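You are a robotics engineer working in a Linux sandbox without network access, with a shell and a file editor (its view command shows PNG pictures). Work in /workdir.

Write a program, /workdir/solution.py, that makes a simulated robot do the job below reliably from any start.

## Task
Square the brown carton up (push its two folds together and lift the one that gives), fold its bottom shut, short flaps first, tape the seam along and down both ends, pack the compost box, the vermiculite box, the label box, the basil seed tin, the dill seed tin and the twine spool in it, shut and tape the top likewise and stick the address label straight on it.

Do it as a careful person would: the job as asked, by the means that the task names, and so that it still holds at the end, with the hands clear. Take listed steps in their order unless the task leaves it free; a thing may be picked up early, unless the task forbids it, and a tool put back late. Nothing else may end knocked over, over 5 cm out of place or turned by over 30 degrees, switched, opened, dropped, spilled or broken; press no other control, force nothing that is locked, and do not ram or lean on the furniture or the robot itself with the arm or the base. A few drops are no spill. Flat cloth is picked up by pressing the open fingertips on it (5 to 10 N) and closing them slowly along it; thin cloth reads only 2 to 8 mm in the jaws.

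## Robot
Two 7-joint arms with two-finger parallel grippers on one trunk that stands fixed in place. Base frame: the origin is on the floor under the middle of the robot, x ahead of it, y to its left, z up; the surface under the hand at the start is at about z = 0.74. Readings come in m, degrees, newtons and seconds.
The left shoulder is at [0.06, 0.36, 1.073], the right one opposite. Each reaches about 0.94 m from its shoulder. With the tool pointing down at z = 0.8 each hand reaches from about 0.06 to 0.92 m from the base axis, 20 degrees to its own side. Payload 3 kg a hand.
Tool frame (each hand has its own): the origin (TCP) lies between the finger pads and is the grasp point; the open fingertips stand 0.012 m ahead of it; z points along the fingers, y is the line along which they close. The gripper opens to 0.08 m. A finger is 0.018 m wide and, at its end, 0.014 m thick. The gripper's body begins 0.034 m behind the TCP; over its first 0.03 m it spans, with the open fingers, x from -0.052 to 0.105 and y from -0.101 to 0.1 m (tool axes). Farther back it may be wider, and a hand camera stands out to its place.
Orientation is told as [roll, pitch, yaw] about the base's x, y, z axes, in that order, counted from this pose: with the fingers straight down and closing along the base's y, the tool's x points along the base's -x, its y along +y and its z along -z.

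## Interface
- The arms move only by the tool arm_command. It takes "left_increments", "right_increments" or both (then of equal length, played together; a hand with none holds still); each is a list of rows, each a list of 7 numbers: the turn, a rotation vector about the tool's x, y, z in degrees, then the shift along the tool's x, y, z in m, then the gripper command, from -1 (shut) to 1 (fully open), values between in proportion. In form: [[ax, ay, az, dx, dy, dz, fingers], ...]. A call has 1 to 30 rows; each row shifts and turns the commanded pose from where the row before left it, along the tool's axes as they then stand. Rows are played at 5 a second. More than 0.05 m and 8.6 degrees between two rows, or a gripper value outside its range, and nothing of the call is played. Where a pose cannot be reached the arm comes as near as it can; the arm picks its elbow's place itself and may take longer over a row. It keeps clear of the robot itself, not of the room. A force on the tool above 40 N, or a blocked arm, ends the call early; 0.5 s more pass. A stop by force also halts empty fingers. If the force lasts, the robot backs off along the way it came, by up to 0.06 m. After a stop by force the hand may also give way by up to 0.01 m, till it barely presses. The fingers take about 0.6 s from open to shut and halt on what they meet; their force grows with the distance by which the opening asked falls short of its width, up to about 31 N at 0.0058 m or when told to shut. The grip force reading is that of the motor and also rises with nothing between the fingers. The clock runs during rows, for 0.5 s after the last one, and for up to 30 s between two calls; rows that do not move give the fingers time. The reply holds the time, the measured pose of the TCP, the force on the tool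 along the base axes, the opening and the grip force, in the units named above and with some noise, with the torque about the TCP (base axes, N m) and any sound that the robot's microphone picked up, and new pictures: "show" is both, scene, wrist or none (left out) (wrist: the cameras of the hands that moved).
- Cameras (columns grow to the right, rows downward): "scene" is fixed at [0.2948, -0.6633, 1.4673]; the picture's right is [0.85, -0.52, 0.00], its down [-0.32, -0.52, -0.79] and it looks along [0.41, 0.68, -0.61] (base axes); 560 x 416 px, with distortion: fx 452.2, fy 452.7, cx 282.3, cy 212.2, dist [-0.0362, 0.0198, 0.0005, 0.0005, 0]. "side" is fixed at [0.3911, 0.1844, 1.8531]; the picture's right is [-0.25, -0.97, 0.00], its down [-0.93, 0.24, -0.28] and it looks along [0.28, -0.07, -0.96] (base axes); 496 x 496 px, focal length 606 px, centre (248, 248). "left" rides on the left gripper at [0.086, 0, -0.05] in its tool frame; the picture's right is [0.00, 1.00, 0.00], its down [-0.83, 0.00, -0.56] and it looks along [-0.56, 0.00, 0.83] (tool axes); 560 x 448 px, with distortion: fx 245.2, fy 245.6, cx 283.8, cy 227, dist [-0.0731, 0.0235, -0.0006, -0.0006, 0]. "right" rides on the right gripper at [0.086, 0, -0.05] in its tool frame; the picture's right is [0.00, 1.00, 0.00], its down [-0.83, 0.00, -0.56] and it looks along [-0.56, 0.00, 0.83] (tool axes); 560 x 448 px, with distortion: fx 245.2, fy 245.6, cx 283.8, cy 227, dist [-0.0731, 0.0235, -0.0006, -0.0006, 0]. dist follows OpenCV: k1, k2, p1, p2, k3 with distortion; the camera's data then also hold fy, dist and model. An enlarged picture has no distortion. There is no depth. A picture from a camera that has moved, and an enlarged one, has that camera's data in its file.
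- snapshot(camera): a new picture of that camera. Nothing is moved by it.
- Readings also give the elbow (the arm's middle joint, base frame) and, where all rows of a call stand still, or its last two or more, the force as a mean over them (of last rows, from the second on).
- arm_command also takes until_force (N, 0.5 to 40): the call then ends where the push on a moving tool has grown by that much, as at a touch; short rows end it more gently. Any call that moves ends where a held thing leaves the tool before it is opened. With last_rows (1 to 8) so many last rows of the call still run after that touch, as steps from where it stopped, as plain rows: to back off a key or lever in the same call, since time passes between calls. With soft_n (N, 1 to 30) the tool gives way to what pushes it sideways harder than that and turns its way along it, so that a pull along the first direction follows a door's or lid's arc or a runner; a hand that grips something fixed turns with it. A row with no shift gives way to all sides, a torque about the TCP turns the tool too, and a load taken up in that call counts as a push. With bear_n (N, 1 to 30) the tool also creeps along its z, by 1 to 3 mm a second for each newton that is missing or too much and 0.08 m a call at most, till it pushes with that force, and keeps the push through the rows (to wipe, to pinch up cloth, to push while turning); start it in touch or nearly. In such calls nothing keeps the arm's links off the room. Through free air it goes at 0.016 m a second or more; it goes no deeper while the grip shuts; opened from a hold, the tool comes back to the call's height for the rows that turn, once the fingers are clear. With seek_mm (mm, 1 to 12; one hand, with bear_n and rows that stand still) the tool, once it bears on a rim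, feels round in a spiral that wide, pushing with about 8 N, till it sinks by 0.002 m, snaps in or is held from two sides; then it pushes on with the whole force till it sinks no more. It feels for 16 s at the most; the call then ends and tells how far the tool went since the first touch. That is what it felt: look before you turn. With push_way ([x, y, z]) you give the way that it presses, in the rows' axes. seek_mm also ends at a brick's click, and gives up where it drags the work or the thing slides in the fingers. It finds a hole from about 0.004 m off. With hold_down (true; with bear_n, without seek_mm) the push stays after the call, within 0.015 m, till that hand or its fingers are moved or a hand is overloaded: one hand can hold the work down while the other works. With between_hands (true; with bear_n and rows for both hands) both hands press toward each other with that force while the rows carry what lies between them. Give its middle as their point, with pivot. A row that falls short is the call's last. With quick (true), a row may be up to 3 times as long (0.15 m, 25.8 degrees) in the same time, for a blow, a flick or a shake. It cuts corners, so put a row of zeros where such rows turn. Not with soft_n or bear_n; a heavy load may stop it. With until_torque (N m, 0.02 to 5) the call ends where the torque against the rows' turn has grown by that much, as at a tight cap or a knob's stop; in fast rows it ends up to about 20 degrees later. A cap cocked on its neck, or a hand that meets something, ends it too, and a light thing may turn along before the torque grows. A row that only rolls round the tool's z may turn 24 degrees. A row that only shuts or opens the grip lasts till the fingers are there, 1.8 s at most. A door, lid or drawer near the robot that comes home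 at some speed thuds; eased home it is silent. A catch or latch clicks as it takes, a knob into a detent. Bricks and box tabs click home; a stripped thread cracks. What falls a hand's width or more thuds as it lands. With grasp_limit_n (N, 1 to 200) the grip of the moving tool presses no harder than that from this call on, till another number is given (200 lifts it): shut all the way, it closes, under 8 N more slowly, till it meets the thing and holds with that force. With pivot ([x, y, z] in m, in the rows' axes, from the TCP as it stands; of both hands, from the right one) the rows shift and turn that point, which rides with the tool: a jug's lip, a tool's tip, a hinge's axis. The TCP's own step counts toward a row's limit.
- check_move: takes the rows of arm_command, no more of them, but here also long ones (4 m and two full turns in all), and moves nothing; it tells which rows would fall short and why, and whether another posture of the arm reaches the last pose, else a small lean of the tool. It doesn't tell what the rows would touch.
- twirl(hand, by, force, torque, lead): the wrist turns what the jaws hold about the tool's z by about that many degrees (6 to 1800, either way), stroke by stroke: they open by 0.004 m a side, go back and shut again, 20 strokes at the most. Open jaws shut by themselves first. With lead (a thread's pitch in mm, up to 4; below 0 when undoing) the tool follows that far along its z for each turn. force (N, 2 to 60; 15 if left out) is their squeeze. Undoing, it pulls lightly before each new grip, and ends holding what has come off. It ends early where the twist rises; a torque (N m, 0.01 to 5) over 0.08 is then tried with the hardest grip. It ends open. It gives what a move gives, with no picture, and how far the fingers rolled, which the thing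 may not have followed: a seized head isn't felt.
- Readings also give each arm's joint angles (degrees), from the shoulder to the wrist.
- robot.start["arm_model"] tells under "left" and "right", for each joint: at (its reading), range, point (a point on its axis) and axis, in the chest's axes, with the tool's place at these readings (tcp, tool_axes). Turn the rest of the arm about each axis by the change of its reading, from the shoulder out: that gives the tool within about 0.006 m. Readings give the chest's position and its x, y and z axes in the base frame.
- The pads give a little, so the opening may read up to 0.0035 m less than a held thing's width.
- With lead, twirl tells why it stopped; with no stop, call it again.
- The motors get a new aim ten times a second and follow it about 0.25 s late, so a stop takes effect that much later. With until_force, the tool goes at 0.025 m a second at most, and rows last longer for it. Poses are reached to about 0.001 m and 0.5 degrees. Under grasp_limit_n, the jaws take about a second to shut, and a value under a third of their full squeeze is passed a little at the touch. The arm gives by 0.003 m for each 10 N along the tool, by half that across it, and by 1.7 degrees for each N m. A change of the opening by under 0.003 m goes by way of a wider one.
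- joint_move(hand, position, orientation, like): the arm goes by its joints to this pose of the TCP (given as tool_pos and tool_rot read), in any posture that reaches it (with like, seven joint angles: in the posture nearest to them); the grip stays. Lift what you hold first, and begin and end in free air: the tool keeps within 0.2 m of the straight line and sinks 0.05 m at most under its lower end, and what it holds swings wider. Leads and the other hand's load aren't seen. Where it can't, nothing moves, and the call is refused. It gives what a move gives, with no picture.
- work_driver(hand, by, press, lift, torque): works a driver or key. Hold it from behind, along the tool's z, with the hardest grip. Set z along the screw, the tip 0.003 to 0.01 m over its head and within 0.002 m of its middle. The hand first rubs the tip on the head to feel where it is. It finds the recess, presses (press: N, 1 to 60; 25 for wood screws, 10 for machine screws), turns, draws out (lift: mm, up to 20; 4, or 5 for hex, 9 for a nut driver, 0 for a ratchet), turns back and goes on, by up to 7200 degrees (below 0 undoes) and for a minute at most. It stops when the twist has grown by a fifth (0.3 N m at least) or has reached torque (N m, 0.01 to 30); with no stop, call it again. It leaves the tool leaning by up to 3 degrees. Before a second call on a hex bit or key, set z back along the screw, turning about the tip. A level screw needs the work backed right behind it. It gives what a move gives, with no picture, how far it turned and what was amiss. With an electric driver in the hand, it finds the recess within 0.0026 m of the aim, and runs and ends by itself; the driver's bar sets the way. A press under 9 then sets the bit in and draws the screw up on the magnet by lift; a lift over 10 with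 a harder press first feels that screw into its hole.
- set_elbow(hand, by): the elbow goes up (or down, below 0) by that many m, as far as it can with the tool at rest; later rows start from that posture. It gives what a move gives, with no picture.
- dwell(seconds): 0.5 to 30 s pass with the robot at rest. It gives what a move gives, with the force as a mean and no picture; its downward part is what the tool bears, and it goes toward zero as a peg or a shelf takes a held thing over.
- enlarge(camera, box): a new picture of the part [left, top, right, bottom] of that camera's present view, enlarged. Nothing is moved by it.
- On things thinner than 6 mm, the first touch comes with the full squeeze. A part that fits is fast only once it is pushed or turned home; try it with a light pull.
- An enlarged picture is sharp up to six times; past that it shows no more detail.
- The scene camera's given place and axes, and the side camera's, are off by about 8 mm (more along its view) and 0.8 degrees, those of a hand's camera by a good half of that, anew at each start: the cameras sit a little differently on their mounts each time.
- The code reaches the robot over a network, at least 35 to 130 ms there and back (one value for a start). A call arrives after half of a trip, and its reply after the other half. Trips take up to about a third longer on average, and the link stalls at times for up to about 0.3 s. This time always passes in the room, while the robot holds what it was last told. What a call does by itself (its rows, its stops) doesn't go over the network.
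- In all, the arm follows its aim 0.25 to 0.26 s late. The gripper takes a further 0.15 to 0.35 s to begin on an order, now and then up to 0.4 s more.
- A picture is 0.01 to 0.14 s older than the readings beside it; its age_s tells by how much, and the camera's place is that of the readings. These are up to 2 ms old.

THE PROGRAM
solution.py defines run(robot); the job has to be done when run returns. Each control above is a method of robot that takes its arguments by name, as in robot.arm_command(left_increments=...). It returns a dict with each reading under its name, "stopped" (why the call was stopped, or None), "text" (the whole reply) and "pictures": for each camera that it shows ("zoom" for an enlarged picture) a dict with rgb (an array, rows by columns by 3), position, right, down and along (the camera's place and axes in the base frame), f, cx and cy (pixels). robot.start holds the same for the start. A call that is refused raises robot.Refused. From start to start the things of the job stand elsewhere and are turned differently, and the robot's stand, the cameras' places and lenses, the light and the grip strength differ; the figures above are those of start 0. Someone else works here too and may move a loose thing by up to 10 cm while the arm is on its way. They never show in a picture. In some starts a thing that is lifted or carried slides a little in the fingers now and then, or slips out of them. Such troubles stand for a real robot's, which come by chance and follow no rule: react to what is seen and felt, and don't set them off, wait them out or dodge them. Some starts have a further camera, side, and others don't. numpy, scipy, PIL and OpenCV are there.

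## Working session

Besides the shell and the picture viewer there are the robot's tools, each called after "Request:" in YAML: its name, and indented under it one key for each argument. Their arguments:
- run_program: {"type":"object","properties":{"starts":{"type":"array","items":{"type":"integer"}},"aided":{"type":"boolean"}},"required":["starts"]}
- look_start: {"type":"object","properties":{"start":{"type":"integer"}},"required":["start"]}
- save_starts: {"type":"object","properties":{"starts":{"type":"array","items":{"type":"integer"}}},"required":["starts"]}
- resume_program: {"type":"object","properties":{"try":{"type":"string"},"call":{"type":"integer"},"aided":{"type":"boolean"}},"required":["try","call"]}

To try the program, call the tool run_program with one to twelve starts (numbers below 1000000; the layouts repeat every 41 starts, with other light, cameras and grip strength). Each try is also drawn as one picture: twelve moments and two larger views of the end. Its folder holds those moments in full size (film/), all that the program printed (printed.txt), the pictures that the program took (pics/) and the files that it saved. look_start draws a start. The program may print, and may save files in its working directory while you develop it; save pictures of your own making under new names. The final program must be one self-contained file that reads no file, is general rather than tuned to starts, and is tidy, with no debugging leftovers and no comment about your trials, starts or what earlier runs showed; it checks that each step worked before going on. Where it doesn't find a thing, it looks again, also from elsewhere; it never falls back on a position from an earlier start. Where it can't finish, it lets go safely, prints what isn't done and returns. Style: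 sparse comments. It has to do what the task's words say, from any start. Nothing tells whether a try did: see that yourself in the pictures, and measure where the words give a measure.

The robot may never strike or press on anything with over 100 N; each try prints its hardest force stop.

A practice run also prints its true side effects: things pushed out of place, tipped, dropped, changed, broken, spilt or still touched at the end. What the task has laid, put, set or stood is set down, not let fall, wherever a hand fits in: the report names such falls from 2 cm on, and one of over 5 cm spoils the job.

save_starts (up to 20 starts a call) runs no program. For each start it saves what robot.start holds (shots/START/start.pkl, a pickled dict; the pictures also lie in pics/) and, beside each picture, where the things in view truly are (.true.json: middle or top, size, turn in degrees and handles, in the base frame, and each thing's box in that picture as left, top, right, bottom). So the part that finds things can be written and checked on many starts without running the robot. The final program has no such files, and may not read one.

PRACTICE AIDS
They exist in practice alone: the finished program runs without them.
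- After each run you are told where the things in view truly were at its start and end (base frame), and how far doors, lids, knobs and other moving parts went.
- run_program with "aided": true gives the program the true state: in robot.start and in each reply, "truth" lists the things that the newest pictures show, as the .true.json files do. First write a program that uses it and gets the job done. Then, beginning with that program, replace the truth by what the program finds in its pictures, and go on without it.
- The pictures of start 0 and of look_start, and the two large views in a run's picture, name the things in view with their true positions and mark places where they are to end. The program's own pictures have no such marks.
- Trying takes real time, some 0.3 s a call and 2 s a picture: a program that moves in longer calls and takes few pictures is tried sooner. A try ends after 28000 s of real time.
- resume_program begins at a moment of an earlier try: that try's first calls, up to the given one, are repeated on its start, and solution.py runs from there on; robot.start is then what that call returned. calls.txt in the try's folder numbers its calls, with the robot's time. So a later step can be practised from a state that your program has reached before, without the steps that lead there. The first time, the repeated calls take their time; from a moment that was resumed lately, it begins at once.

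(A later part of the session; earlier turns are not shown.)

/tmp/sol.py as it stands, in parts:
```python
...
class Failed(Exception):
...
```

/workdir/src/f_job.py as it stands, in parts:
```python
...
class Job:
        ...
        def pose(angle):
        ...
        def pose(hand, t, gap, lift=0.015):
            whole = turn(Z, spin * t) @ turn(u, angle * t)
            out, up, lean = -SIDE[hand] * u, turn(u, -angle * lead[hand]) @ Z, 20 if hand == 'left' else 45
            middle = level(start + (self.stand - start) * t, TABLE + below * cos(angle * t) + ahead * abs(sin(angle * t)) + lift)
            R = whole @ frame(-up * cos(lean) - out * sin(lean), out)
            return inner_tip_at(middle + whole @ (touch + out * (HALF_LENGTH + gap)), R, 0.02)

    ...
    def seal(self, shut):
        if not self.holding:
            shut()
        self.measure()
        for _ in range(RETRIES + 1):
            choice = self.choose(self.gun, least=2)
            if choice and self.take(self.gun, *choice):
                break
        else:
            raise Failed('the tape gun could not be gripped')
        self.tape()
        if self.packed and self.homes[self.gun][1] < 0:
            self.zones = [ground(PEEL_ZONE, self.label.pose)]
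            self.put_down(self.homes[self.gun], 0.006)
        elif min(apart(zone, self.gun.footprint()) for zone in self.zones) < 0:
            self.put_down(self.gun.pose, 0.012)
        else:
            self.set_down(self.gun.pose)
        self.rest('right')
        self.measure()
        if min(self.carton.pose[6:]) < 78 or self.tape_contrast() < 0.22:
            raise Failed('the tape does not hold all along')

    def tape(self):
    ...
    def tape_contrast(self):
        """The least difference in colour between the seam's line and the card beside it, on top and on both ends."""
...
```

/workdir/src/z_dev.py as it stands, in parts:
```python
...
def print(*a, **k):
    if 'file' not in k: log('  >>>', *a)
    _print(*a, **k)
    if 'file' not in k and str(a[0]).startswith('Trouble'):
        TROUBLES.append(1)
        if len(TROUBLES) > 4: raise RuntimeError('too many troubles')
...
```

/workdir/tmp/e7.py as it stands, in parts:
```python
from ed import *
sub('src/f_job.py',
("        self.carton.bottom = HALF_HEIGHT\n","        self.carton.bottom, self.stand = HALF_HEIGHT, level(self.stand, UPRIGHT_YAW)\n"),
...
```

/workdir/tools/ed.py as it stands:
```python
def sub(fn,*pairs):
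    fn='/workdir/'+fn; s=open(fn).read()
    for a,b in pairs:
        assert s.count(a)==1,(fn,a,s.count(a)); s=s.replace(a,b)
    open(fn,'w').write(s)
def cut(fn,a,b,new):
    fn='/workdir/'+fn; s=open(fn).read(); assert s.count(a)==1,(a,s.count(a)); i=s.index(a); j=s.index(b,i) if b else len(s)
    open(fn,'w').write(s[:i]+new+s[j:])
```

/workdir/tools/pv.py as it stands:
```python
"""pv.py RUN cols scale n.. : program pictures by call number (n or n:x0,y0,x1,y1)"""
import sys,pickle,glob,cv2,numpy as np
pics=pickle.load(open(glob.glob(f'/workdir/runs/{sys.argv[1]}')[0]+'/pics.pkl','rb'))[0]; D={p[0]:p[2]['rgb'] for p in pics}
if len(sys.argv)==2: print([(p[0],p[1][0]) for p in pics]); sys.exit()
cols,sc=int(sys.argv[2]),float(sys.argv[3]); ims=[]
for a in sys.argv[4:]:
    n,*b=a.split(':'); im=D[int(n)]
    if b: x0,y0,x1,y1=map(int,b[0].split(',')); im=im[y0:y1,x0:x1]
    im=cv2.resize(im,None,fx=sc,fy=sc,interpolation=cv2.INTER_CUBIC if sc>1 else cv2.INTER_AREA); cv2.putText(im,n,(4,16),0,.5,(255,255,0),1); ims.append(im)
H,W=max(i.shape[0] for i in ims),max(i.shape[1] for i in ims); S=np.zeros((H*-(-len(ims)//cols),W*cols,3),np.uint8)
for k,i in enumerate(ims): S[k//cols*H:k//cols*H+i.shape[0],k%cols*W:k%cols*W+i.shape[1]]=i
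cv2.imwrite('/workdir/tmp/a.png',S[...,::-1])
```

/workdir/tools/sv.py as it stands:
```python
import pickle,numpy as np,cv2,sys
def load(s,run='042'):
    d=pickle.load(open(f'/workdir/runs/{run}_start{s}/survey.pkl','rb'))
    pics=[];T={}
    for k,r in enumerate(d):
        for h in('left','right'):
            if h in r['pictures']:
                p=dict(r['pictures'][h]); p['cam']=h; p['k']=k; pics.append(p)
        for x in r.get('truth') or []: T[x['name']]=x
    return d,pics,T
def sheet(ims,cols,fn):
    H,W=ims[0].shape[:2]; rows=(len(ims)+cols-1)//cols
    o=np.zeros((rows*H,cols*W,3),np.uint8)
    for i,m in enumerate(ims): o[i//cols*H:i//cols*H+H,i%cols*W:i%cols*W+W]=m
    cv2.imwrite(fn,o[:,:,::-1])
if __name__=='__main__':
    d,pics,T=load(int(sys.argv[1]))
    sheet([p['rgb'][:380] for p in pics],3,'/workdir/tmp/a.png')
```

```bash
cd /workdir; grep -n "tape shows\|Trouble\|heard\|follow carton" runs/060_start220/log.txt | cut -c1-200 | head -50; grep -h "tape shows" runs/05[3-9]*/log.txt runs/060*/log.txt | tr -d '\n' | sed 's/ *tape shows//g'; python3 tools/pv.py 060_start220
```

```text
118:    follow carton True [0.4747, 0.0554, -89.7023, 2.7559, 0.0, 0.0, 0.0, 0.0] [0.98, 0.9] 
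131:    follow carton True [0.4499, -0.0281, -55.2697, 1.6951, 1.4832, 0.3401, -1.0697, 1.2977] [0.98, 0.72] 
145:    follow carton True [0.4507, -0.0274, -55.6221, 1.5488, 1.5119, -1.0111, -33.5648, -32.5319] [0.96, 0.7] 
155:    follow carton True [0.4488, -0.0259, -55.2902, 0.3039, 94.6456, 83.4389, -34.0382, -32.2243] [0.97, 0.72] 
164:    follow carton True [0.4502, -0.0254, -55.1695, -0.2748, 100.5885, 85.2587, 47.0313, 46.4573] [0.97, 0.8] 
171:    follow carton True [0.4516, -0.0251, -55.3261, -0.807, 90.0, 90.0, 84.0394, 75.694] [0.91, 0.8] 
194:      ! ['heard: rip']
196:      ! ['heard: rip']
200:      ! ['heard: rip']
202:      ! ['heard: rip, rip']
213:      ! ['heard: rip']
215:      ! ['heard: rip, rip']
217:      ! ['heard: rip, rip']
219:      ! ['heard: rip']
221:      ! ['heard: rip, rip']
227:      ! ['heard: rip, rip']
230:      ! ['heard: snap']
258:    follow carton True [0.4521, -0.0268, -54.9614, -0.2809, 90.0, 90.0, 88.4951, 70.8799] [0.95, 0.83] 
261:  >>> Trouble: the tape does not hold all along.
271:    follow carton True [0.4521, -0.0266, -54.9553, -0.3238, 81.4547, 90.0, 88.7809, 69.8019] [0.95, 0.83] 
278:    follow carton True [0.4534, -0.027, -54.9849, -0.7055, 90.0, 90.0, 86.6185, 71.4824] [0.9, 0.81] 
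301:      ! ['heard: rip']
303:      ! ['heard: rip']
307:      ! ['heard: rip']
309:      ! ['heard: rip, rip']
320:      ! ['heard: rip']
322:      ! ['heard: rip, rip']
324:      ! ['heard: rip, rip']
326:      ! ['heard: rip']
328:      ! ['heard: rip, rip']
332:      ! ['heard: rip', "stopped in row 9 (right hand): the force on the tool changed by as much as was asked; the commanded pose now lies on the row's line, as far along as the tool got"]
334:      ! ['heard: rip, rip']
337:      ! ['heard: snap']
365:    follow carton True [0.4541, -0.0281, -54.5442, -0.3681, 90.0, 90.0, 87.908, 70.0732] [0.96, 0.83] 
368:  >>> Trouble: the tape does not hold all along.
378:    follow carton True [0.4541, -0.0283, -54.5893, -0.1872, 81.6542, 90.0, 89.0745, 46.6045] [0.9, 0.8] 
385:    follow carton True [0.4556, -0.028, -54.4105, -0.6925, 90.3354, 90.0, 86.3914, 94.9075] [0.96, 0.87] 
406:      ! ['heard: rip', "stopped in row 11 (right hand): the force on the tool changed by as much as was asked; the commanded pose now lies on the row's line, as far along as the tool got"]
409:      ! ['heard: rip']
413:      ! ['heard: rip']
415:      ! ['heard: rip, rip']
426:      ! ['heard: rip']
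428:      ! ['heard: rip, rip']
430:      ! ['heard: rip, rip']
432:      ! ['heard: rip']
434:      ! ['heard: rip, rip']
440:      ! ['heard: rip, rip']
443:      ! ['heard: snap']
471:    follow carton True [0.4551, -0.0295, -54.1575, -0.3685, 90.0, 90.0, 88.2098, 70.5174] [0.95, 0.82] 
474:  >>> Trouble: the tape does not hold all along.
 True [0.38999998569488525, 0.3799999952316284, 0.4000000059604645, 0.41999998688697815, 0.46000000834465027, 0.49000000953674316, 0.47999998927116394, 0.47999998927116394, 0.4699999988079071, 0.49000000953674316, 0.4699999988079071] True [0.41999998688697815, 0.38999998569488525, 0.4000000059604645, 0.41999998688697815, 0.46000000834465027, 0.4699999988079071, 0.47999998927116394, 0.4099999964237213, 0.38999998569488525, 0.4099999964237213, 0.38999998569488525] True [0.49000000953674316, 0.49000000953674316, 0.46000000834465027, 0.4000000059604645, 0.38999998569488525, 0.36000001430511475, 0.3700000047683716, 0.46000000834465027, 0.4699999988079071, 0.5199999809265137, 0.49000000953674316] True [0.46000000834465027, 0.4699999988079071, 0.4300000071525574, 0.4099999964237213, 0.38999998569488525, 0.3700000047683716, 0.38999998569488525, 0.3100000023841858, 0.4099999964237213, 0.41999998688697815, 0.38999998569488525] True [0.36000001430511475, 0.36000001430511475, 0.38999998569488525, 0.4099999964237213, 0.4300000071525574, 0.44999998807907104, 0.46000000834465027, 0.5299999713897705, 0.47999998927116394, 0.5600000023841858, 0.5199999809265137] True [0.4399999976158142, 0.3700000047683716, 0.4099999964237213, 0.4099999964237213, 0.4300000071525574, 0.4399999976158142, 0.4699999988079071, 0.49000000953674316, 0.44999998807907104, 0.47999998927116394, 0.46000000834465027] True [0.4300000071525574, 0.4300000071525574, 0.4300000071525574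, 0.44999998807907104, 0.46000000834465027, 0.49000000953674316, 0.4699999988079071, 0.5299999713897705, 0.49000000953674316, 0.5099999904632568, 0.47999998927116394] True [0.4699999988079071, 0.4300000071525574, 0.4399999976158142, 0.44999998807907104, 0.47999998927116394, 0.47999998927116394, 0.47999998927116394, 0.46000000834465027, 0.4399999976158142, 0.44999998807907104, 0.44999998807907104] True [0.36000001430511475, 0.3799999952316284, 0.38999998569488525, 0.41999998688697815, 0.44999998807907104, 0.44999998807907104, 0.44999998807907104, 0.5099999904632568, 0.4699999988079071, 0.5400000214576721, 0.5099999904632568] True [0.41999998688697815, 0.38999998569488525, 0.38999998569488525, 0.4099999964237213, 0.41999998688697815, 0.46000000834465027, 0.44999998807907104, 0.4300000071525574, 0.38999998569488525, 0.41999998688697815, 0.41999998688697815] True [0.38999998569488525, 0.3799999952316284, 0.41999998688697815, 0.4300000071525574, 0.44999998807907104, 0.44999998807907104, 0.46000000834465027, 0.5099999904632568, 0.49000000953674316, 0.6200000047683716, 0.5600000023841858] True [0.4399999976158142, 0.38999998569488525, 0.4099999964237213, 0.4399999976158142, 0.46000000834465027, 0.44999998807907104, 0.4699999988079071, 0.4099999964237213, 0.4399999976158142, 0.3199999928474426, 0.4099999964237213] True [0.3799999952316284, 0.3799999952316284, 0.4099999964237213, 0.41999998688697815, 0.46000000834465027, 0.47999998927116394, 0.49000000953674316, 0.49000000953674316, 0.44999998807907104, 0.4300000071525574, 0.4000000059604645] True [0.4000000059604645, 0.3799999952316284, 0.4000000059604645, 0.41999998688697815, 0.4399999976158142, 0.4699999988079071, 0.46000000834465027, 0.4300000071525574, 0.41999998688697815, 0.4300000071525574, 0.41999998688697815] True [0.4399999976158142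, 0.4300000071525574, 0.44999998807907104, 0.4399999976158142, 0.4699999988079071, 0.4699999988079071, 0.44999998807907104, 0.5, 0.4699999988079071, 0.5099999904632568, 0.49000000953674316] True [0.47999998927116394, 0.44999998807907104, 0.44999998807907104, 0.4300000071525574, 0.46000000834465027, 0.46000000834465027, 0.44999998807907104, 0.38999998569488525, 0.3799999952316284, 0.3700000047683716, 0.41999998688697815] True [0.5099999904632568, 0.47999998927116394, 0.4399999976158142, 0.4099999964237213, 0.3799999952316284, 0.3499999940395355, 0.3799999952316284, 0.47999998927116394, 0.4699999988079071, 0.5199999809265137, 0.49000000953674316] True [0.5099999904632568, 0.47999998927116394, 0.4399999976158142, 0.4099999964237213, 0.3700000047683716, 0.3499999940395355, 0.38999998569488525, 0.38999998569488525, 0.44999998807907104, 0.38999998569488525, 0.3799999952316284] 0.38 0.41 0.36 0.38 0.4 0.4 0.38 0.38 0.4 0.38 0.38 0.37[(3, 'l'), (4, 'r'), (6, 'l'), (7, 'r'), (9, 'l'), (10, 'r'), (12, 'l'), (13, 'r'), (15, 'l'), (16, 'r'), (18, 'l'), (19, 'r'), (22, 'r'), (26, 'r'), (29, 'r'), (35, 'r'), (37, 'l'), (38, 'r'), (44, 'l'), (45, 'r'), (48, 'l'), (59, 'l'), (77, 'l'), (78, 'r'), (87, 'l'), (88, 'r'), (98, 'l'), (99, 'r'), (107, 'l'), (108, 'r'), (115, 'l'), (116, 'r'), (122, 'r'), (124, 'r'), (128, 'r'), (137, 'r'), (178, 'r'), (184, 'r'), (187, 'l'), (188, 'r'), (198, 'l'), (199, 'r'), (205, 'r'), (207, 'r'), (211, 'r'), (220, 'r'), (261, 'r'), (267, 'r'), (270, 'l'), (271, 'r'), (281, 'l'), (282, 'r'), (288, 'r'), (290, 'r'), (294, 'r'), (303, 'r'), (344, 'r'), (350, 'r'), (353, 'l'), (354, 'r'), (364, 'l'), (365, 'r'), (371, 'r'), (373, 'r'), (377, 'r'), (386, 'r'), (427, 'r'), (433, 'r'), (436, 'l'), (437, 'r'), (447, 'l'), (448, 'r'), (454, 'r'), (456, 'r'), (460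, 'r'), (469, 'r'), (510, 'r'), (516, 'r'), (519, 'l'), (520, 'r'), (523, 'l'), (524, 'r')]
```

```bash
cd /workdir && cat tools/ov.py | head -30; python3 - <<'E'
import pickle
pics,fits,m=pickle.load(open('runs/060_start220/pics.pkl','rb'))
print([(i,f[0],f[2]) for i,f in enumerate(fits) if f[2]=='carton'][:9])
E
grep -h -B3 "tape shows" runs/05[3-9]*/log.txt runs/060*/log.txt | grep "follow carton" | sed 's/.*\[\(.*\)\] \[.*/\1/' | awk -F', ' '{printf "%d/%d ", $7,$8}'
```

```text
"""ov.py RUN FITINDEX.. : overlay of fits (negative index ok); no index: list"""
import sys,glob,pickle; sys.path.insert(0,'/workdir/tools')
from sv import sheet
exec(''.join(open(f).read() for f in sorted(glob.glob('/workdir/src/[a-e]_*.py'))))
def loadrun(r):
    return pickle.load(open(glob.glob(f'/workdir/runs/{r}')[0]+'/pics.pkl','rb'))
def views_of(pics,mount):
    bare={h:None for h in HANDS}; out={}
    for n,h,p,T,g in pics:
        if h not in HANDS: continue
        v=View(p,mount[h],g,bare[h]); bare[h]=v.bare if v.bare is not None else bare[h]; v.rgb=p['rgb']; v.T=T; v.h=h; out[n]=v
    return out
def thing_of(name,pose,middle):
    f,g,l,lf,goods=make_things(); t={x.name:x for x in [f,g,l,lf,Carton()]+goods}[name]
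    if name=='carton': t.expect(pose,pose[2],middle)
    t.pose=np.array(pose); return t
def overlay(v,ths,mode=0):
    im=v.rgb.copy() if mode==0 else np.repeat(np.clip(v.busy*700,0,255).astype(np.uint8)[...,None],3,2)
    for th in ths:
        _,at,n=v.outline(th,th.pose)
        if not len(at): continue
        o=v.edges(th.contrast(v),at,n,8); slack=max(1.5,0.0015*v.focal[0]/dist(v.eye,th.centre()))
        for a,e in zip(at,o): cv2.circle(im,tuple((a+.5).astype(int).tolist()),1,(255,255,0) if np.isnan(e) else (0,0,255) if abs(e)<slack else (255,0,0),-1)
    return im
if __name__=='__main__':
    pics,fits,mount=loadrun(sys.argv[1])
    if len(sys.argv)==2:
        for i,f in enumerate(fits): print(i,*f[:4])
    else:
        V=views_of(pics,mount); ims=[]
[(16, 78, 'carton'), (17, 88, 'carton'), (18, 99, 'carton'), (19, 108, 'carton'), (20, 116, 'carton'), (21, 122, 'carton'), (24, 188, 'carton'), (25, 199, 'carton'), (26, 205, 'carton')]
86/86 88/88 86/87 89/89 86/86 92/103 87/86 89/89 86/87 88/89 87/87 89/89 86/86 88/89 87/86 114/90 87/87 89/115 86/86 91/88 88/87 90/89 85/88 88/89 86/87 88/89 88/85 98/88 85/86 89/89 
```

```bash
cd /workdir && python3 tools/ov.py 060_start220 24 >/dev/null; tail -5 tools/ov.py
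```

```text
        V=views_of(pics,mount); ims=[]
        for i in sys.argv[2:]:
            n,k,name,ok,pose,mid=fits[int(i.rstrip('b'))]
            for m in [m for m in V if m<=n][-k:][-4:]: ims.append(overlay(V[m],[thing_of(name,pose,mid)],i[-1]=='b'))
        sheet(ims,2 if len(ims)<=4 else 3,'/workdir/tmp/a.png')
```

View /workdir/tmp/a.png

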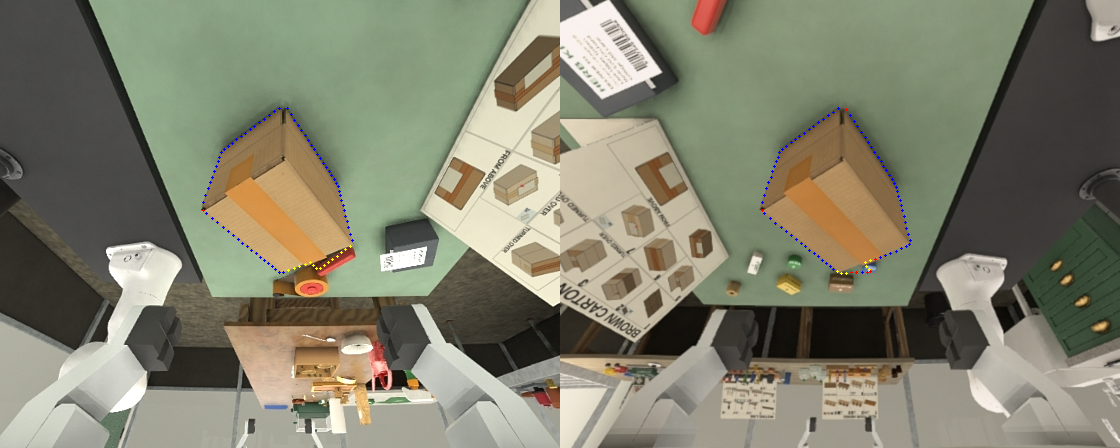

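```bash
cd /workdir && PYTHONPATH=tools python3 - <<'E'
from ed import *
sub('src/f_job.py',('''        if min(self.carton.pose[6:]) < 78 or self.tape_contrast() < 0.22:
            raise Failed('the tape does not hold all along')
''','''        if self.tape_contrast() < 0.22:
            raise Failed('the tape does not hold all along')
        self.carton.pose[4:] = 90
'''))
E
python3 tools/anom.py 060_start213 060_start211 060_start209 | grep -v "unwind.*row 1$" | cut -c1-230 | head -60
```

```text
== 060_start213
62 square_up:1633>feel_folds:1591>touch:365 F1 stopped in row 6 (left hand):  passed its limit at 40 N Traceback (most recent call last):
  File "/workdir/tools/anom.py", line 16, in <module>
    elif 'tape shows' in l: print('  tape',w[2],min(eval(l[l.index('['):])))
                                                           ~~~~~~~^^^^^
ValueError: substring not found
```

```bash
cd /workdir && sed -i "s/print('  tape',w\[2\],min(eval(l\[l.index('\['):\])))/print('  tape',w[2])/" tools/anom.py && python3 tools/anom.py 060_start213 060_start211 060_start209 | grep -v "unwind.*row 1$" | cut -c1-200 | head -60
```

```text
== 060_start213
62 square_up:1633>feel_folds:1591>touch:365 F1 stopped in row 6 (left hand):  passed its limit at 40 N 
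  tape 0.38
359 tape:1865>steer:394>joint_move:440 F1 heard: thud
360 tape:1865>steer:394>joint_move:440 F1 stopped (right hand): the held thing left the tool; the commanded pose is now the measured one
  >>> Trouble: stopped (right hand): the held thing left the tool.
386 put_aside:1473>draw_out:1508>drag:1485 F1 stopped in row 6 (right hand):  passed its limit at 40 N 
    follow tape gun False [0.5069, -0.4268, -78.1887] [0.0, 0.0] 
    follow tape gun False [0.5324, -0.4127, -78.311] [0.0, 0.0] 
    follow tape gun False [0.5448, -0.3982, -78.8111] [0.01, 0.01] 
424 tape:1857>rest:1232>travel:434 F1 stopped in row 10 (right hand): the held thing left the tool; the commanded pose is now the measured one
  >>> Trouble: stopped in row 10 (right hand): the held thing left the tool.
443 tape:1857>rest:1232>travel:434 F1 heard: thud', 'stopped in row 28 (right hand): the held thing left the tool; the commanded pose is now the mea
  >>> Trouble: stopped in row 28 (right hand): the held thing left the tool.
    follow tape gun False [0.5406, -0.3255, 86.4332] [0.0, 0.0] 
  tape 0.37
== 060_start211
  tape 0.4
292 pack:1947>pack_one:1965>travel:434 F2 heard: thud', 'stopped in row 17 (left hand): the held thing left the tool; the commanded pose is now the meas
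  >>> Trouble: stopped in row 17 (left hand): the held thing left the tool.
  tape 0.38
== 060_start209
  tape 0.38
  tape 0.38
```

```bash
cd /workdir && grep -n "^5[89] \|^6[0-6] " runs/060_start213/log.txt | cut -c1-250; echo; awk '/^357 /,/^470 /' runs/060_start213/log.txt | grep -v "joint_move\|unwind" | sed 's/attempt:[0-9]*//; s/q\[[^]]*\]//g' | cut -c1-170
```

```text
93:58 92.0 _flat:1553>clear_zones:1517>put_aside:1475>put_down:1468>set_down:1439 |l [0.537,0.278,0.84] F[0.0,0.1,-0.2] g0.074 q[6,14,4,140,-2,25,-51]
94:59 _flat:1553>clear_zones:1517>put_aside:1475>put_down:1468>set_down:1440 PIC left
96:60 95.8 attempt:2137>square_up:1633>feel_folds:1587>travel:434 |l [0.424,0.127,0.783] F[-0.1,0.3,0.6] g0.060 q[15,20,16,152,6,4,-52] |r [0.519,-0.241,0.798] F[0.5,0.0,0.4] g0.040 q[-6,22,17,138,32,26,-35]
97:61 97.0 attempt:2137>square_up:1633>feel_folds:1589 |l [0.424,0.126,0.761] F[0.1,-0.4,1.0] g0.060 q[16,24,14,150,5,1,-52] |r [0.518,-0.24,0.768] F[-0.3,0.5,0.8] g0.040 q[-6,27,18,137,33,22,-36]
98:62 98.9 attempt:2137>square_up:1633>feel_folds:1591>touch:365 |l [0.425,0.126,0.754] F[-0.6,-0.1,0.4] g0.060 q[17,26,14,150,5,0,-52] 
100:63 100.4 attempt:2137>square_up:1633>feel_folds:1591>touch:365 |r [0.518,-0.241,0.763] F[0.2,0.3,0.5] g0.040 q[-6,28,18,137,33,22,-37] 
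102:64 102.0 attempt:2137>square_up:1633>feel_folds:1596 |l [0.427,0.117,0.754] F[-0.1,-0.2,0.5] g0.060 q[19,26,13,149,6,0,-51] |r [0.519,-0.24,0.767] F[0.8,0.0,0.4] g0.040 q[-6,27,18,137,33,22,-36]
103:65 103.7 attempt:2137>square_up:1633>feel_folds:1597>touch:365 |r [0.516,-0.225,0.768] F[0.7,-1.2,-0.4] g0.040 q[-5,27,18,137,34,21,-35] 
105:66 110.4 attempt:2137>square_up:1633>raise_wall:1621 |l [0.425,0.124,0.758] F[-0.7,2.9,-2.0] g0.060 q[-20,39,39,154,-7,-18,-59] |r [0.489,-0.121,0.9] F[0.4,-3.3,5.5] g0.040 q[8,6,20,140,9,32,6]

      ! ['heard: thud']
      ! ['stopped (right hand): the held thing left the tool; the commanded pose is now the measured one']
  >>> Trouble: stopped (right hand): the held thing left the tool.
361 758.0 >let_go:2114 |r [0.581,-0.204,1.148] F[0.1,-0.3,-0.3] g0.000 
362 759.9 >let_go:2118 |r [0.581,-0.204,1.247] F[-0.2,-0.1,0.2] g0.000 
363 762.1 >let_go:2125>look_for_dropped:2056>release:349>grip:343 |r [0.58,-0.204,1.247] F[0.4,-0.2,0.3] g0.080 
364 762.9 >let_go:2125>look_for_dropped:2056>release:350 |r [0.58,-0.204,1.247] F[0.9,0.8,-1.1] g0.080 
365 766.1 >let_go:2125>look_for_dropped:2060>locate:1310>travel:434 |r [0.544,-0.214,1.084] F[-0.1,0.0,0.5] g0.080 
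366 >let_go:2125>look_for_dropped:2060>locate:1310 PIC right
    find tape gun True [0.7469, -0.3669, -78.0138] [0.89, 0.74] 
    find tape gun False [0.5803, -0.2052, 23.1496] [0.0, 0.0] 
367 769.7 >let_go:2126>rest:1232>travel:434 |r [0.601,-0.454,1.08] F[-0.6,0.4,0.4] g0.080 
      ! ['right hand out of reach, approached as far as the arm can: row 1']
370 778.7 >recover_gun:2094>locate:1310>travel:434 |r [0.705,-0.366,1.085] F[-1.0,-0.9,0.3] g0.080 
371 >recover_gun:2094>locate:1310 PIC right
    find tape gun True [0.7466, -0.3663, -78.3481] [1.0, 0.74] 
    find tape gun False [0.7469, -0.3669, -78.0138] [0.02, 0.01] 
372 780.6 >recover_gun:2100>release_flaps:1917 |l [0.421,0.039,0.885] F[-0.1,-1.3,1.7] g0.080 
373 782.7 >recover_gun:2100>release_flaps:1918 |l [0.469,0.074,1.007] F[-1.9,0.4,-0.5] g0.080 
374 785.3 >recover_gun:2100>release_flaps:1919>rest:1232>travel:434 |l [0.601,0.455,1.078] F[-0.5,0.1,0.5] g0.080 
376 791.2 >recover_gun:2101>measure:1318>travel:434 |l [0.458,0.166,1.106] F[0.2,0.2,0.7] g0.080  |r [0.459,-0.227,1.106] F[-0.2,-0.2,0.8] g0.080 
377 >recover_gun:2101>measure:1318 PIC left
378 >recover_gun:2101>measure:1318 PIC right
    follow carton True [0.4636, -0.0248, -58.3324, -0.5389, 112.8642, 105.2065, 34.9778, 105.7605] [0.77, 0.71] 
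380 796.8 n:2104>put_aside:1473>draw_out:1505>make_way:1244>rest:1232>travel:434 |l [0.601,0.456,1.079] F[-0.3,-1.3,-0.4] g0.080 
382 802.0 recover_gun:2104>put_aside:1473>draw_out:1506>approach:1372>travel:434 |r [0.73,-0.332,0.864] F[0.3,-0.1,0.3] g0.060 
383 tempt:2136>recover_gun:2104>put_aside:1473>draw_out:1506>approach:1372 PIC right
    follow tape gun True [0.7469, -0.3668, -78.1887] [0.96, 0.75] 
384 803.4 >recover_gun:2104>put_aside:1473>draw_out:1508>drag:1480 |r [0.731,-0.332,0.814] F[1.3,0.3,-0.3] g0.030 
385 805.1 2136>recover_gun:2104>put_aside:1473>draw_out:1508>drag:1483>touch:365 |r [0.732,-0.333,0.806] F[-1.2,-0.2,0.3] g0.030  
      ! ["stopped in row 5 (right hand): the force on the tool changed by as much as was asked; the commanded pose now lies on the row's line, as far along as the tool go
386 806.8 >recover_gun:2104>put_aside:1473>draw_out:1508>drag:1485 |r [0.691,-0.343,0.806] F[0.6,0.0,0.9] g0.030  
      ! ['stopped in row 6 (right hand): the force on the tool passed its limit at 40 N (the readings are from after the stop); the commanded pose is now the measured one
387 809.6 >recover_gun:2104>put_aside:1473>draw_out:1508>drag:1485 |r [0.491,-0.393,0.803] F[-0.4,0.2,-0.2] g0.030 
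388 810.8 >recover_gun:2104>put_aside:1473>draw_out:1508>drag:1486 |r [0.49,-0.392,0.862] F[-0.1,-1.1,0.4] g0.030 
389 >recover_gun:2104>put_aside:1473>draw_out:1508>drag:1488 PIC right
    follow tape gun False [0.5069, -0.4268, -78.1887] [0.0, 0.0] 
    find tape gun False [0.5069, -0.4268, -78.1887] [0.0, 0.0] 
390 813.8 gun:2104>put_aside:1473>draw_out:1508>drag:1488>locate:1310>travel:434 |r [0.47,-0.421,1.083] F[0.1,0.2,0.9] g0.080 
391 36>recover_gun:2104>put_aside:1473>draw_out:1508>drag:1488>locate:1310 PIC right
    find tape gun True [0.7421, -0.3674, -78.902] [1.0, 0.68] 
    find tape gun False [0.5069, -0.4268, -78.1887] [0.0, 0.0] 
392 817.5 recover_gun:2104>put_aside:1473>draw_out:1506>approach:1372>travel:434 |r [0.729,-0.332,0.863] F[-0.3,0.3,-0.2] g0.060 
393 tempt:2136>recover_gun:2104>put_aside:1473>draw_out:1506>approach:1372 PIC right
    follow tape gun True [0.7424, -0.3677, -78.311] [0.96, 0.76] 
394 819.5 >recover_gun:2104>put_aside:1473>draw_out:1508>drag:1480 |r [0.729,-0.334,0.814] F[-0.9,-0.6,-0.1] g0.030 
395 821.1 2136>recover_gun:2104>put_aside:1473>draw_out:1508>drag:1483>touch:365 |r [0.728,-0.334,0.806] F[-0.4,0.4,-0.7] g0.030  
      ! ["stopped in row 5 (right hand): the force on the tool changed by as much as was asked; the commanded pose now lies on the row's line, as far along as the tool go
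396 824.3 >recover_gun:2104>put_aside:1473>draw_out:1508>drag:1485 |r [0.517,-0.379,0.804] F[0.1,-0.6,-0.3] g0.030 
397 825.5 >recover_gun:2104>put_aside:1473>draw_out:1508>drag:1486 |r [0.517,-0.38,0.864] F[0.3,0.3,-0.2] g0.030 
398 >recover_gun:2104>put_aside:1473>draw_out:1508>drag:1488 PIC right
    follow tape gun False [0.5324, -0.4127, -78.311] [0.0, 0.0] 
    find tape gun False [0.5324, -0.4127, -78.311] [0.0, 0.0] 
399 828.4 gun:2104>put_aside:1473>draw_out:1508>drag:1488>locate:1310>travel:434 |r [0.496,-0.408,1.084] F[-0.3,0.1,0.0] g0.080 
400 36>recover_gun:2104>put_aside:1473>draw_out:1508>drag:1488>locate:1310 PIC right
    find tape gun True [0.7404, -0.3679, -79.1286] [1.0, 0.72] 
    find tape gun False [0.5324, -0.4127, -78.311] [0.0, 0.0] 
401 831.9 recover_gun:2104>put_aside:1473>draw_out:1506>approach:1372>travel:434 |r [0.724,-0.332,0.866] F[-0.8,-1.1,0.8] g0.060 
402 tempt:2136>recover_gun:2104>put_aside:1473>draw_out:1506>approach:1372 PIC right
    follow tape gun True [0.7398, -0.3682, -78.8111] [0.95, 0.76] 
403 833.4 >recover_gun:2104>put_aside:1473>draw_out:1508>drag:1480 |r [0.724,-0.334,0.814] F[0.2,-0.4,-0.3] g0.030 
404 835.1 2136>recover_gun:2104>put_aside:1473>draw_out:1508>drag:1483>touch:365 |r [0.725,-0.334,0.806] F[0.5,0.1,0.1] g0.030  
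      ! ["stopped in row 6 (right hand): the force on the tool changed by as much as was asked; the commanded pose now lies on the row's line, as far along as the tool go
405 838.2 >recover_gun:2104>put_aside:1473>draw_out:1508>drag:1485 |r [0.53,-0.364,0.805] F[-0.4,-0.2,2.2] g0.030 
406 839.4 >recover_gun:2104>put_aside:1473>draw_out:1508>drag:1486 |r [0.53,-0.365,0.864] F[0.3,0.2,0.0] g0.030 
407 >recover_gun:2104>put_aside:1473>draw_out:1508>drag:1488 PIC right
    follow tape gun False [0.5448, -0.3982, -78.8111] [0.01, 0.01] 
    find tape gun True [0.5873, -0.3852, -70.2302] [0.98, 0.91] 
408 841.7 ><lambda>:2049>seal:1816>shut_top:1804>fold:1792 |r [0.414,-0.151,0.977] F[0.6,-1.0,-0.2] g0.010 
409 846.7 ><lambda>:2049>seal:1816>shut_top:1804>fold:1793 |r [0.474,-0.115,0.862] F[1.0,1.0,5.8] g0.009 
410 849.5 ><lambda>:2049>seal:1816>shut_top:1806 |l [0.458,0.068,0.976] F[0.6,0.0,0.3] g0.080 
411 853.6 ><lambda>:2049>seal:1816>shut_top:1807 |l [0.419,0.046,0.869] F[0.3,-0.8,4.1] g0.080 
412 854.4 ><lambda>:2049>seal:1816>shut_top:1809>hold_flaps:1762 |l [0.419,0.046,0.865] F[-0.1,-2.0,4.2] g0.079 
413 856.9 >:2049>seal:1816>shut_top:1809>hold_flaps:1763>bear_down:358>press:354 |l [0.419,0.046,0.859] F[-2.5,0.1,13.2] g0.079 
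414 858.7 ><lambda>:2049>seal:1816>shut_top:1810 |r [0.526,-0.201,1.013] F[0.9,0.3,-0.3] g0.010 
415 861.2 ><lambda>:2049>seal:1817>measure:1318>travel:434 |r [0.464,-0.222,1.107] F[0.5,0.0,0.1] g0.080 
416 ><lambda>:2049>seal:1817>measure:1318 PIC right
    follow carton True [0.4645, -0.0263, -57.5041, -1.8064, 90.0, 90.0, 95.6467, 112.6978] [0.93, 0.91] 
417 867.3 ttempt:2137><lambda>:2049>seal:1820>take:1383>approach:1372>travel:434 |r [0.619,-0.418,0.85] F[0.1,0.0,-0.2] g0.059 
418 ><lambda>:2049>seal:1820>take:1383>approach:1372 PIC right
    follow tape gun True [0.5876, -0.3854, -70.4515] [1.0, 0.95] 
419 868.4 ><lambda>:2049>seal:1820>take:1386 |r [0.619,-0.418,0.836] F[-0.8,0.2,0.8] g0.059 
420 871.7 ><lambda>:2049>seal:1820>take:1387 |r [0.619,-0.418,0.772] F[-0.4,-0.4,-0.8] g0.059 
421 874.3 ><lambda>:2049>seal:1820>take:1388>squeeze:346 |r [0.619,-0.418,0.772] F[0.3,0.2,1.9] g0.022 
422 ><lambda>:2049>seal:1820>take:1395 PIC right
    hub [-5.4, -3.2, -5.8] {}
423 876.1 ><lambda>:2049>seal:1820>take:1397 |r [0.619,-0.418,0.842] F[0.3,-0.1,-4.9] g0.022 
424 878.6 ><lambda>:2049>seal:1824>tape:1857>rest:1232>travel:434 |r [0.617,-0.41,1.013] F[-0.5,0.2,0.9] g0.000  
      ! ['stopped in row 10 (right hand): the held thing left the tool; the commanded pose is now the measured one']
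  >>> Trouble: stopped in row 10 (right hand): the held thing left the tool.
425 879.5 >let_go:2114 |r [0.617,-0.41,1.013] F[0.5,-0.2,-0.8] g0.000 
426 881.5 >let_go:2118 |r [0.617,-0.41,1.113] F[-0.3,0.5,-0.7] g0.000 
427 883.8 >let_go:2125>look_for_dropped:2056>release:349>grip:343 |r [0.618,-0.41,1.113] F[0.5,-0.7,-0.2] g0.080 
428 884.6 >let_go:2125>look_for_dropped:2056>release:350 |r [0.618,-0.41,1.113] F[-0.6,0.4,-0.9] g0.080 
429 886.6 >let_go:2125>look_for_dropped:2060>locate:1310>travel:434 |r [0.552,-0.384,1.082] F[0.3,0.7,-0.3] g0.080 
430 >let_go:2125>look_for_dropped:2060>locate:1310 PIC right
    find tape gun True [0.5915, -0.412, -88.9097] [0.98, 0.95] 
    find tape gun False [0.5876, -0.3854, -70.4515] [0.17, 0.13] 
431 890.6 >let_go:2126>rest:1232>travel:434 |r [0.603,-0.456,1.08] F[0.0,0.3,0.6] g0.080 
432 894.0 >recover_gun:2094>locate:1310>travel:434 |r [0.556,-0.408,1.083] F[0.8,0.4,-0.9] g0.080 
433 >recover_gun:2094>locate:1310 PIC right
    find tape gun True [0.5909, -0.4119, -88.9637] [1.0, 0.98] 
    find tape gun False [0.5915, -0.412, -88.9097] [0.01, 0.01] 
434 898.3 ><lambda>:2049>seal:1817>measure:1318>travel:434 |r [0.465,-0.223,1.107] F[0.0,1.0,-0.7] g0.080 
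435 ><lambda>:2049>seal:1817>measure:1318 PIC right
    follow carton True [0.4643, -0.0257, -57.6414, -1.381, 109.4395, 90.0, 98.0246, 112.6978] [0.96, 0.9] 
436 904.9 ttempt:2137><lambda>:2049>seal:1820>take:1383>approach:1372>travel:434 |r [0.61,-0.453,0.851] F[0.1,-0.4,0.2] g0.060 
437 ><lambda>:2049>seal:1820>take:1383>approach:1372 PIC right
    follow tape gun True [0.5921, -0.4115, -89.2139] [0.99, 0.96] 
438 906.0 ><lambda>:2049>seal:1820>take:1386 |r [0.612,-0.452,0.837] F[0.1,0.8,-0.8] g0.060 
439 909.2 ><lambda>:2049>seal:1820>take:1387 |r [0.612,-0.452,0.771] F[-0.3,-0.2,0.4] g0.060 
440 911.6 ><lambda>:2049>seal:1820>take:1388>squeeze:346 |r [0.612,-0.452,0.772] F[0.1,0.2,-0.2] g0.022 
441 ><lambda>:2049>seal:1820>take:1395 PIC right
    hub [-5.6, -3.1, -4.8] {}
442 913.2 ><lambda>:2049>seal:1820>take:1397 |r [0.612,-0.453,0.842] F[-0.4,0.5,-3.7] g0.022 
443 919.5 ><lambda>:2049>seal:1824>tape:1857>rest:1232>travel:434 |r [0.61,-0.364,1.076] F[-0.9,0.3,0.4] g0.000  
      ! ['heard: thud', 'stopped in row 28 (right hand): the held thing left the tool; the commanded pose is now the measured one']
  >>> Trouble: stopped in row 28 (right hand): the held thing left the tool.
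444 920.4 >let_go:2114 |r [0.61,-0.364,1.076] F[0.2,0.4,-0.8] g0.000 
445 922.5 >let_go:2118 |r [0.609,-0.365,1.176] F[-0.4,-0.4,-0.3] g0.000 
446 924.8 >let_go:2125>look_for_dropped:2056>release:349>grip:343 |r [0.609,-0.364,1.176] F[0.2,0.5,0.2] g0.080 
447 925.6 >let_go:2125>look_for_dropped:2056>release:350 |r [0.609,-0.364,1.176] F[0.3,0.5,0.5] g0.080 
448 928.6 >let_go:2125>look_for_dropped:2060>locate:1310>travel:434 |r [0.57,-0.362,1.083] F[0.4,-0.8,1.0] g0.080 
449 >let_go:2125>look_for_dropped:2060>locate:1310 PIC right
    find tape gun False [0.6082, -0.3656, -89.2139] [0.0, 0.0] 
    find tape gun False [0.6082, -0.3656, -89.2139] [0.0, 0.0] 
450 931.0 >look_for_dropped:2060>locate:1312><genexpr>:1312>scan:1249>travel:434 |r [0.445,-0.248,1.117] F[0.3,-0.9,-0.4] g0.080 
451 let_go:2125>look_for_dropped:2060>locate:1312><genexpr>:1312>scan:1249 PIC right
452 933.2 >look_for_dropped:2060>locate:1312><genexpr>:1312>scan:1249>travel:434 |r [0.56,-0.341,1.112] F[0.3,0.0,0.4] g0.080 
453 let_go:2125>look_for_dropped:2060>locate:1312><genexpr>:1312>scan:1249 PIC right
454 935.6 >look_for_dropped:2060>locate:1312><genexpr>:1312>scan:1249>travel:434 |r [0.654,-0.372,1.122] F[0.9,0.1,0.2] g0.080 
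455 let_go:2125>look_for_dropped:2060>locate:1312><genexpr>:1312>scan:1249 PIC right
456 938.8 >look_for_dropped:2060>locate:1312><genexpr>:1312>scan:1249>travel:434 |r [0.642,-0.232,1.111] F[0.0,0.2,-0.5] g0.080 
457 let_go:2125>look_for_dropped:2060>locate:1312><genexpr>:1312>scan:1249 PIC right
458 941.1 >look_for_dropped:2060>locate:1312><genexpr>:1312>scan:1249>travel:434 |r [0.464,-0.199,1.069] F[0.1,0.2,0.3] g0.080 
459 let_go:2125>look_for_dropped:2060>locate:1312><genexpr>:1312>scan:1249 PIC right
    find tape gun False [0.6082, -0.3656, -89.2139] [0.0, 0.0] 
    find tape gun True [0.7341, -0.2672, 85.5779] [0.94, 0.74] 
460 957.3 >let_go:2126>rest:1232>travel:434 |r [0.604,-0.453,1.079] F[0.4,-0.2,0.8] g0.080 
461 960.5 >recover_gun:2094>locate:1310>travel:434 |r [0.697,-0.27,1.084] F[0.5,-0.6,0.3] g0.080 
462 >recover_gun:2094>locate:1310 PIC right
    find tape gun False [0.7341, -0.2672, 85.5779] [0.02, 0.01] 
    find tape gun True [0.7341, -0.2656, 85.5685] [0.98, 0.83] 
463 962.4 >recover_gun:2100>release_flaps:1917 |l [0.418,0.046,0.886] F[-1.1,0.4,2.4] g0.080 
464 963.6 >recover_gun:2100>release_flaps:1918 |l [0.47,0.078,1.006] F[-0.1,0.4,-0.2] g0.080 
465 966.3 >recover_gun:2100>release_flaps:1919>rest:1232>travel:434 |l [0.599,0.455,1.08] F[-0.4,-0.8,0.6] g0.080 
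467 971.0 >recover_gun:2101>measure:1318>travel:434 |l [0.463,0.173,1.109] F[0.1,0.9,0.9] g0.080  |r [0.464,-0.219,1.107] F[-1.0,0.0,-0.2] g0.080 
468 >recover_gun:2101>measure:1318 PIC left
469 >recover_gun:2101>measure:1318 PIC right
    follow carton True [0.466, -0.0231, -58.8014, -0.4571, 131.1596, 112.3892, 35.3393, 112.3467] [0.8, 0.74] 
470 973.8 n:2104>put_aside:1473>draw_out:1505>make_way:1244>rest:1232>travel:434 |l [0.602,0.454,1.081] F[0.2,-0.3,0.6] g0.080 
```

```bash
cd /workdir && for r in 213 209 211; do echo == $r; grep "pack_one:19[67][0-9]>touch" runs/060_start$r/log.txt | sed 's/attempt:[0-9]*//; s/q\[[^]]*\]//g' | cut -c1-140; done; grep -n "find label box\|follow label box" runs/060_start213/log.txt | cut -c1-120; sed -n '/def squeeze/,/def steer/p' src/b_arm.py
```

```text
== 213
244 498.8 >pack:1947>pack_one:1968>touch:365 |l [0.42,-0.002,0.814] F[0.0,0.3,0.2] g0.051  
245 500.0 >pack:1947>pack_one:1968>touch:365 |l [0.42,-0.002,0.814] F[-0.8,-0.1,-0.4] g0.051  
259 532.7 >pack:1947>pack_one:1968>touch:365 |l [0.469,-0.088,0.814] F[-0.2,0.3,1.3] g0.044  
260 533.8 >pack:1947>pack_one:1968>touch:365 |l [0.469,-0.088,0.814] F[0.5,0.6,0.4] g0.044  
274 571.6 >pack:1947>pack_one:1968>touch:365 |l [0.463,0.024,0.816] F[-0.9,0.9,0.6] g0.027  
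275 572.7 >pack:1947>pack_one:1968>touch:365 |l [0.463,0.024,0.816] F[-0.2,0.1,0.9] g0.027  
288 605.3 >pack:1947>pack_one:1968>touch:365 |l [0.425,-0.009,0.81] F[0.4,0.0,1.3] g0.043  
301 634.7 >pack:1947>pack_one:1968>touch:365 |l [0.452,-0.058,0.811] F[0.5,0.2,2.2] g0.044  
314 660.3 >pack:1947>pack_one:1968>touch:365 |l [0.51,-0.064,0.81] F[0.5,-0.2,0.6] g0.041  
== 209
247 503.3 >pack:1947>pack_one:1968>touch:365 |l [0.42,-0.001,0.81] F[-0.3,1.1,0.8] g0.051  
260 531.9 >pack:1947>pack_one:1968>touch:365 |l [0.47,-0.091,0.811] F[-0.9,-0.2,1.7] g0.044  
273 561.6 >pack:1947>pack_one:1968>touch:365 |l [0.464,0.025,0.811] F[0.8,0.6,1.0] g0.027  
286 595.0 >pack:1947>pack_one:1968>touch:365 |l [0.427,-0.009,0.811] F[1.3,0.4,2.0] g0.043  
299 627.1 >pack:1947>pack_one:1968>touch:365 |l [0.452,-0.06,0.811] F[1.1,0.7,0.5] g0.043  
314 661.4 >pack:1947>pack_one:1968>touch:365 |r [0.51,-0.061,0.81] F[1.0,0.4,1.6] g0.041  
== 211
227 469.0 >pack:1947>pack_one:1968>touch:365 |l [0.42,-0.002,0.814] F[-0.4,-0.1,-0.2] g0.051  
228 470.1 >pack:1947>pack_one:1968>touch:365 |l [0.42,-0.002,0.814] F[-0.5,-0.1,0.7] g0.051  
242 504.3 >pack:1947>pack_one:1968>touch:365 |l [0.469,-0.088,0.811] F[0.1,-0.1,2.2] g0.044  
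256 540.9 >pack:1947>pack_one:1968>touch:365 |l [0.46,0.024,0.811] F[-0.8,-0.4,1.1] g0.027  
269 574.4 >pack:1947>pack_one:1968>touch:365 |l [0.425,-0.01,0.811] F[-0.4,-0.6,1.8] g0.043  
282 606.3 >pack:1947>pack_one:1968>touch:365 |l [0.453,-0.057,0.81] F[0.3,1.4,3.4] g0.043  
317 669.8 >pack:1947>pack_one:1968>touch:365 |l [0.512,-0.064,0.81] F[1.1,0.2,0.4] g0.041  
24:    find label box True [0.8558, 0.3203, 128.2869] [0.96, 0.86] 
353:    follow label box True [0.8535, 0.3211, 128.2126] [1.0, 1.0] 
    def squeeze(self, hand, limit):
        self.move(hand, (*self.aim[hand], SHUT), hold=5, grasp_limit_n=limit)

    def release(self, hand, opening):
        self.grip(hand, opening)
        self.move(hand, self.aim[hand], grasp_limit_n=UNLIMITED)

    def press(self, hand, pose, force, hold, **options):
        """Goes to the pose while bearing straight down with the force."""
        self.move(hand, pose, hold=hold, bear_n=force, push_way=(self.aim[hand][1].T @ -Z).tolist(), **options)

    def bear_down(self, hand, force):
        """Leaves the hand pushing down until it is moved again."""
        self.press(hand, self.aim[hand], force, 8, hold_down=True)
        self.bearing[hand] = force

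    def touch(self, hand, pose, way, force, step=0.003):
        """Feels along the way for what is expected at the pose; tells how far beyond it that lay (inf: nowhere)."""
        beyond = -np.inf
        for _ in range(4):
            if not self.move(hand, shifted(pose, way), step=step, until_force=force):
                return np.inf
            before, beyond = beyond, (self.place(hand) - pose[0]) @ unit(way)
            if beyond > -0.004 or beyond - before < 0.0015:
                break
        return beyond

    def wait(self, seconds):
        self.last = self.robot.dwell(seconds=seconds)

    def arrived(self, hand, pose, slack=0.008):
        return (dist(self.place(hand), pose[0]) < slack
                and Rotation.from_matrix(self.axes(hand).T @ pose[1]).magnitude() < 7.5 * slack)

    def steer(self, hand, way, work=(), bias=twisted):
```

```bash
cd /workdir && sed -n '/^class Arms/,/def squeeze/p' src/b_arm.py
```

```text
class Arms:
    """Moves the hands through poses (place, axes and, if it is to change, the opening) in the base frame."""

    def __init__(self, robot):
        self.robot, self.last, self.models = robot, robot.start, robot.start['arm_model']
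        self.mount = {h: np.zeros(9) for h in HANDS}
        self.opening = {h: OPEN for h in HANDS}
        self.aim, self.bearing = {}, {}
        self.heard = ''
        for hand in HANDS:
            self.resync(hand)

    def place(self, hand):
        return vec(*self.last[hand + '_tool_pos']) - self.mount[hand][6:]

    def axes(self, hand):
        return Rotation.from_euler('xyz', self.last[hand + '_tool_rot'], degrees=True).as_matrix() @ DOWN

    def force(self, hand):
        return vec(*self.last[hand + '_contact_force'])

    def gap(self, hand):
        return self.last[hand + '_finger_gap']

    def joints(self, hand):
        return vec(*self.last[hand + '_joint angles'])

    def resync(self, hand):
        R = self.axes(hand)
        push = R.T @ self.force(hand)
        give = R @ (push * (0.00015, 0.00015, 0.0003)) if dist(push) > 2.5 else 0
        self.aim[hand] = (self.place(hand) - give, R)

    def by(self, hand, *shifts):
        return [shifted(self.aim[hand], s) for s in shifts]

    def rows(self, hand, goal, n):
        p, R = self.aim[hand]
        if len(goal) > 2 and goal[2] is not None:
            self.opening[hand] = goal[2]
        spin = Rotation.from_matrix(R.T @ goal[1]).as_rotvec() / n
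        out = []
        for _ in range(n):
            out.append([*np.degrees(spin), *(R.T @ (goal[0] - p) / n), min(1, self.opening[hand] / 0.04 - 1)])
            R = R @ Rotation.from_rotvec(spin).as_matrix()
        self.aim[hand] = goal[:2]
        return [[float(x) for x in row] for row in out]

    def go(self, ways, step=0.046, sweep=8.1, hold=0, jolts=1, **options):
        """Plays the hands' lists of poses side by side; tells whether an asked-for touch ended it."""
        rows, legs = {h: [] for h in ways}, []
        for i in range(max(map(len, ways.values()))):
            goals = {h: way[min(i, len(way) - 1)] for h, way in ways.items()}
            n = max(len(between([self.aim[h], goal], step, sweep)) - 1 for h, goal in goals.items())
            for h, goal in goals.items():
                rows[h] += self.rows(h, goal, n)
            legs += [i] * n
        for h in ways:
            self.bearing.pop(h, None)
            rows[h] += [[0.0] * 6 + rows[h][-1][6:]] * hold
        self.heard, stopped = '', None
        for i in range(0, max(map(len, rows.values())), 30):
            self.last = self.robot.arm_command(**{h + '_increments': r[i:i + 30] for h, r in rows.items()}, **options)
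            self.heard += self.last['text']
            stopped = self.last['stopped']
            if stopped:
                break
        for h in ways:
            if stopped or 'bear_n' in options or dist(self.place(h), self.aim[h][0]) > 0.004 + 0.0004 * dist(self.force(h)):
                self.resync(h)
        jolt = bool(stopped) and 'passed its limit' in stopped
        if not stopped or 'as was asked' in stopped or jolt and 'until_force' in options:
            return bool(stopped)
        if not (jolt and jolts):
            raise Failed(stopped.split(';')[0])
        for h, force in list(self.bearing.items()):
            self.resync(h)
            self.bear_down(h, force)
        row = re.search(r'row (\d+)', stopped)
        leg = legs[min(i + (int(row[1]) if row else 30), len(legs)) - 1]
        return self.go({h: way[min(leg, len(way) - 1):] for h, way in ways.items()}, step, sweep, hold, jolts - 1, **options)

    def move(self, hand, *poses, **options):
        return self.go({hand: list(poses)}, **options)

    def shift(self, hand, *shifts, **options):
        return self.go({hand: self.by(hand, *shifts)}, **options)

    def grip(self, hand, opening, hold=4):
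        self.move(hand, (*self.aim[hand], opening), hold=hold)

    def squeeze(self, hand, limit):
```

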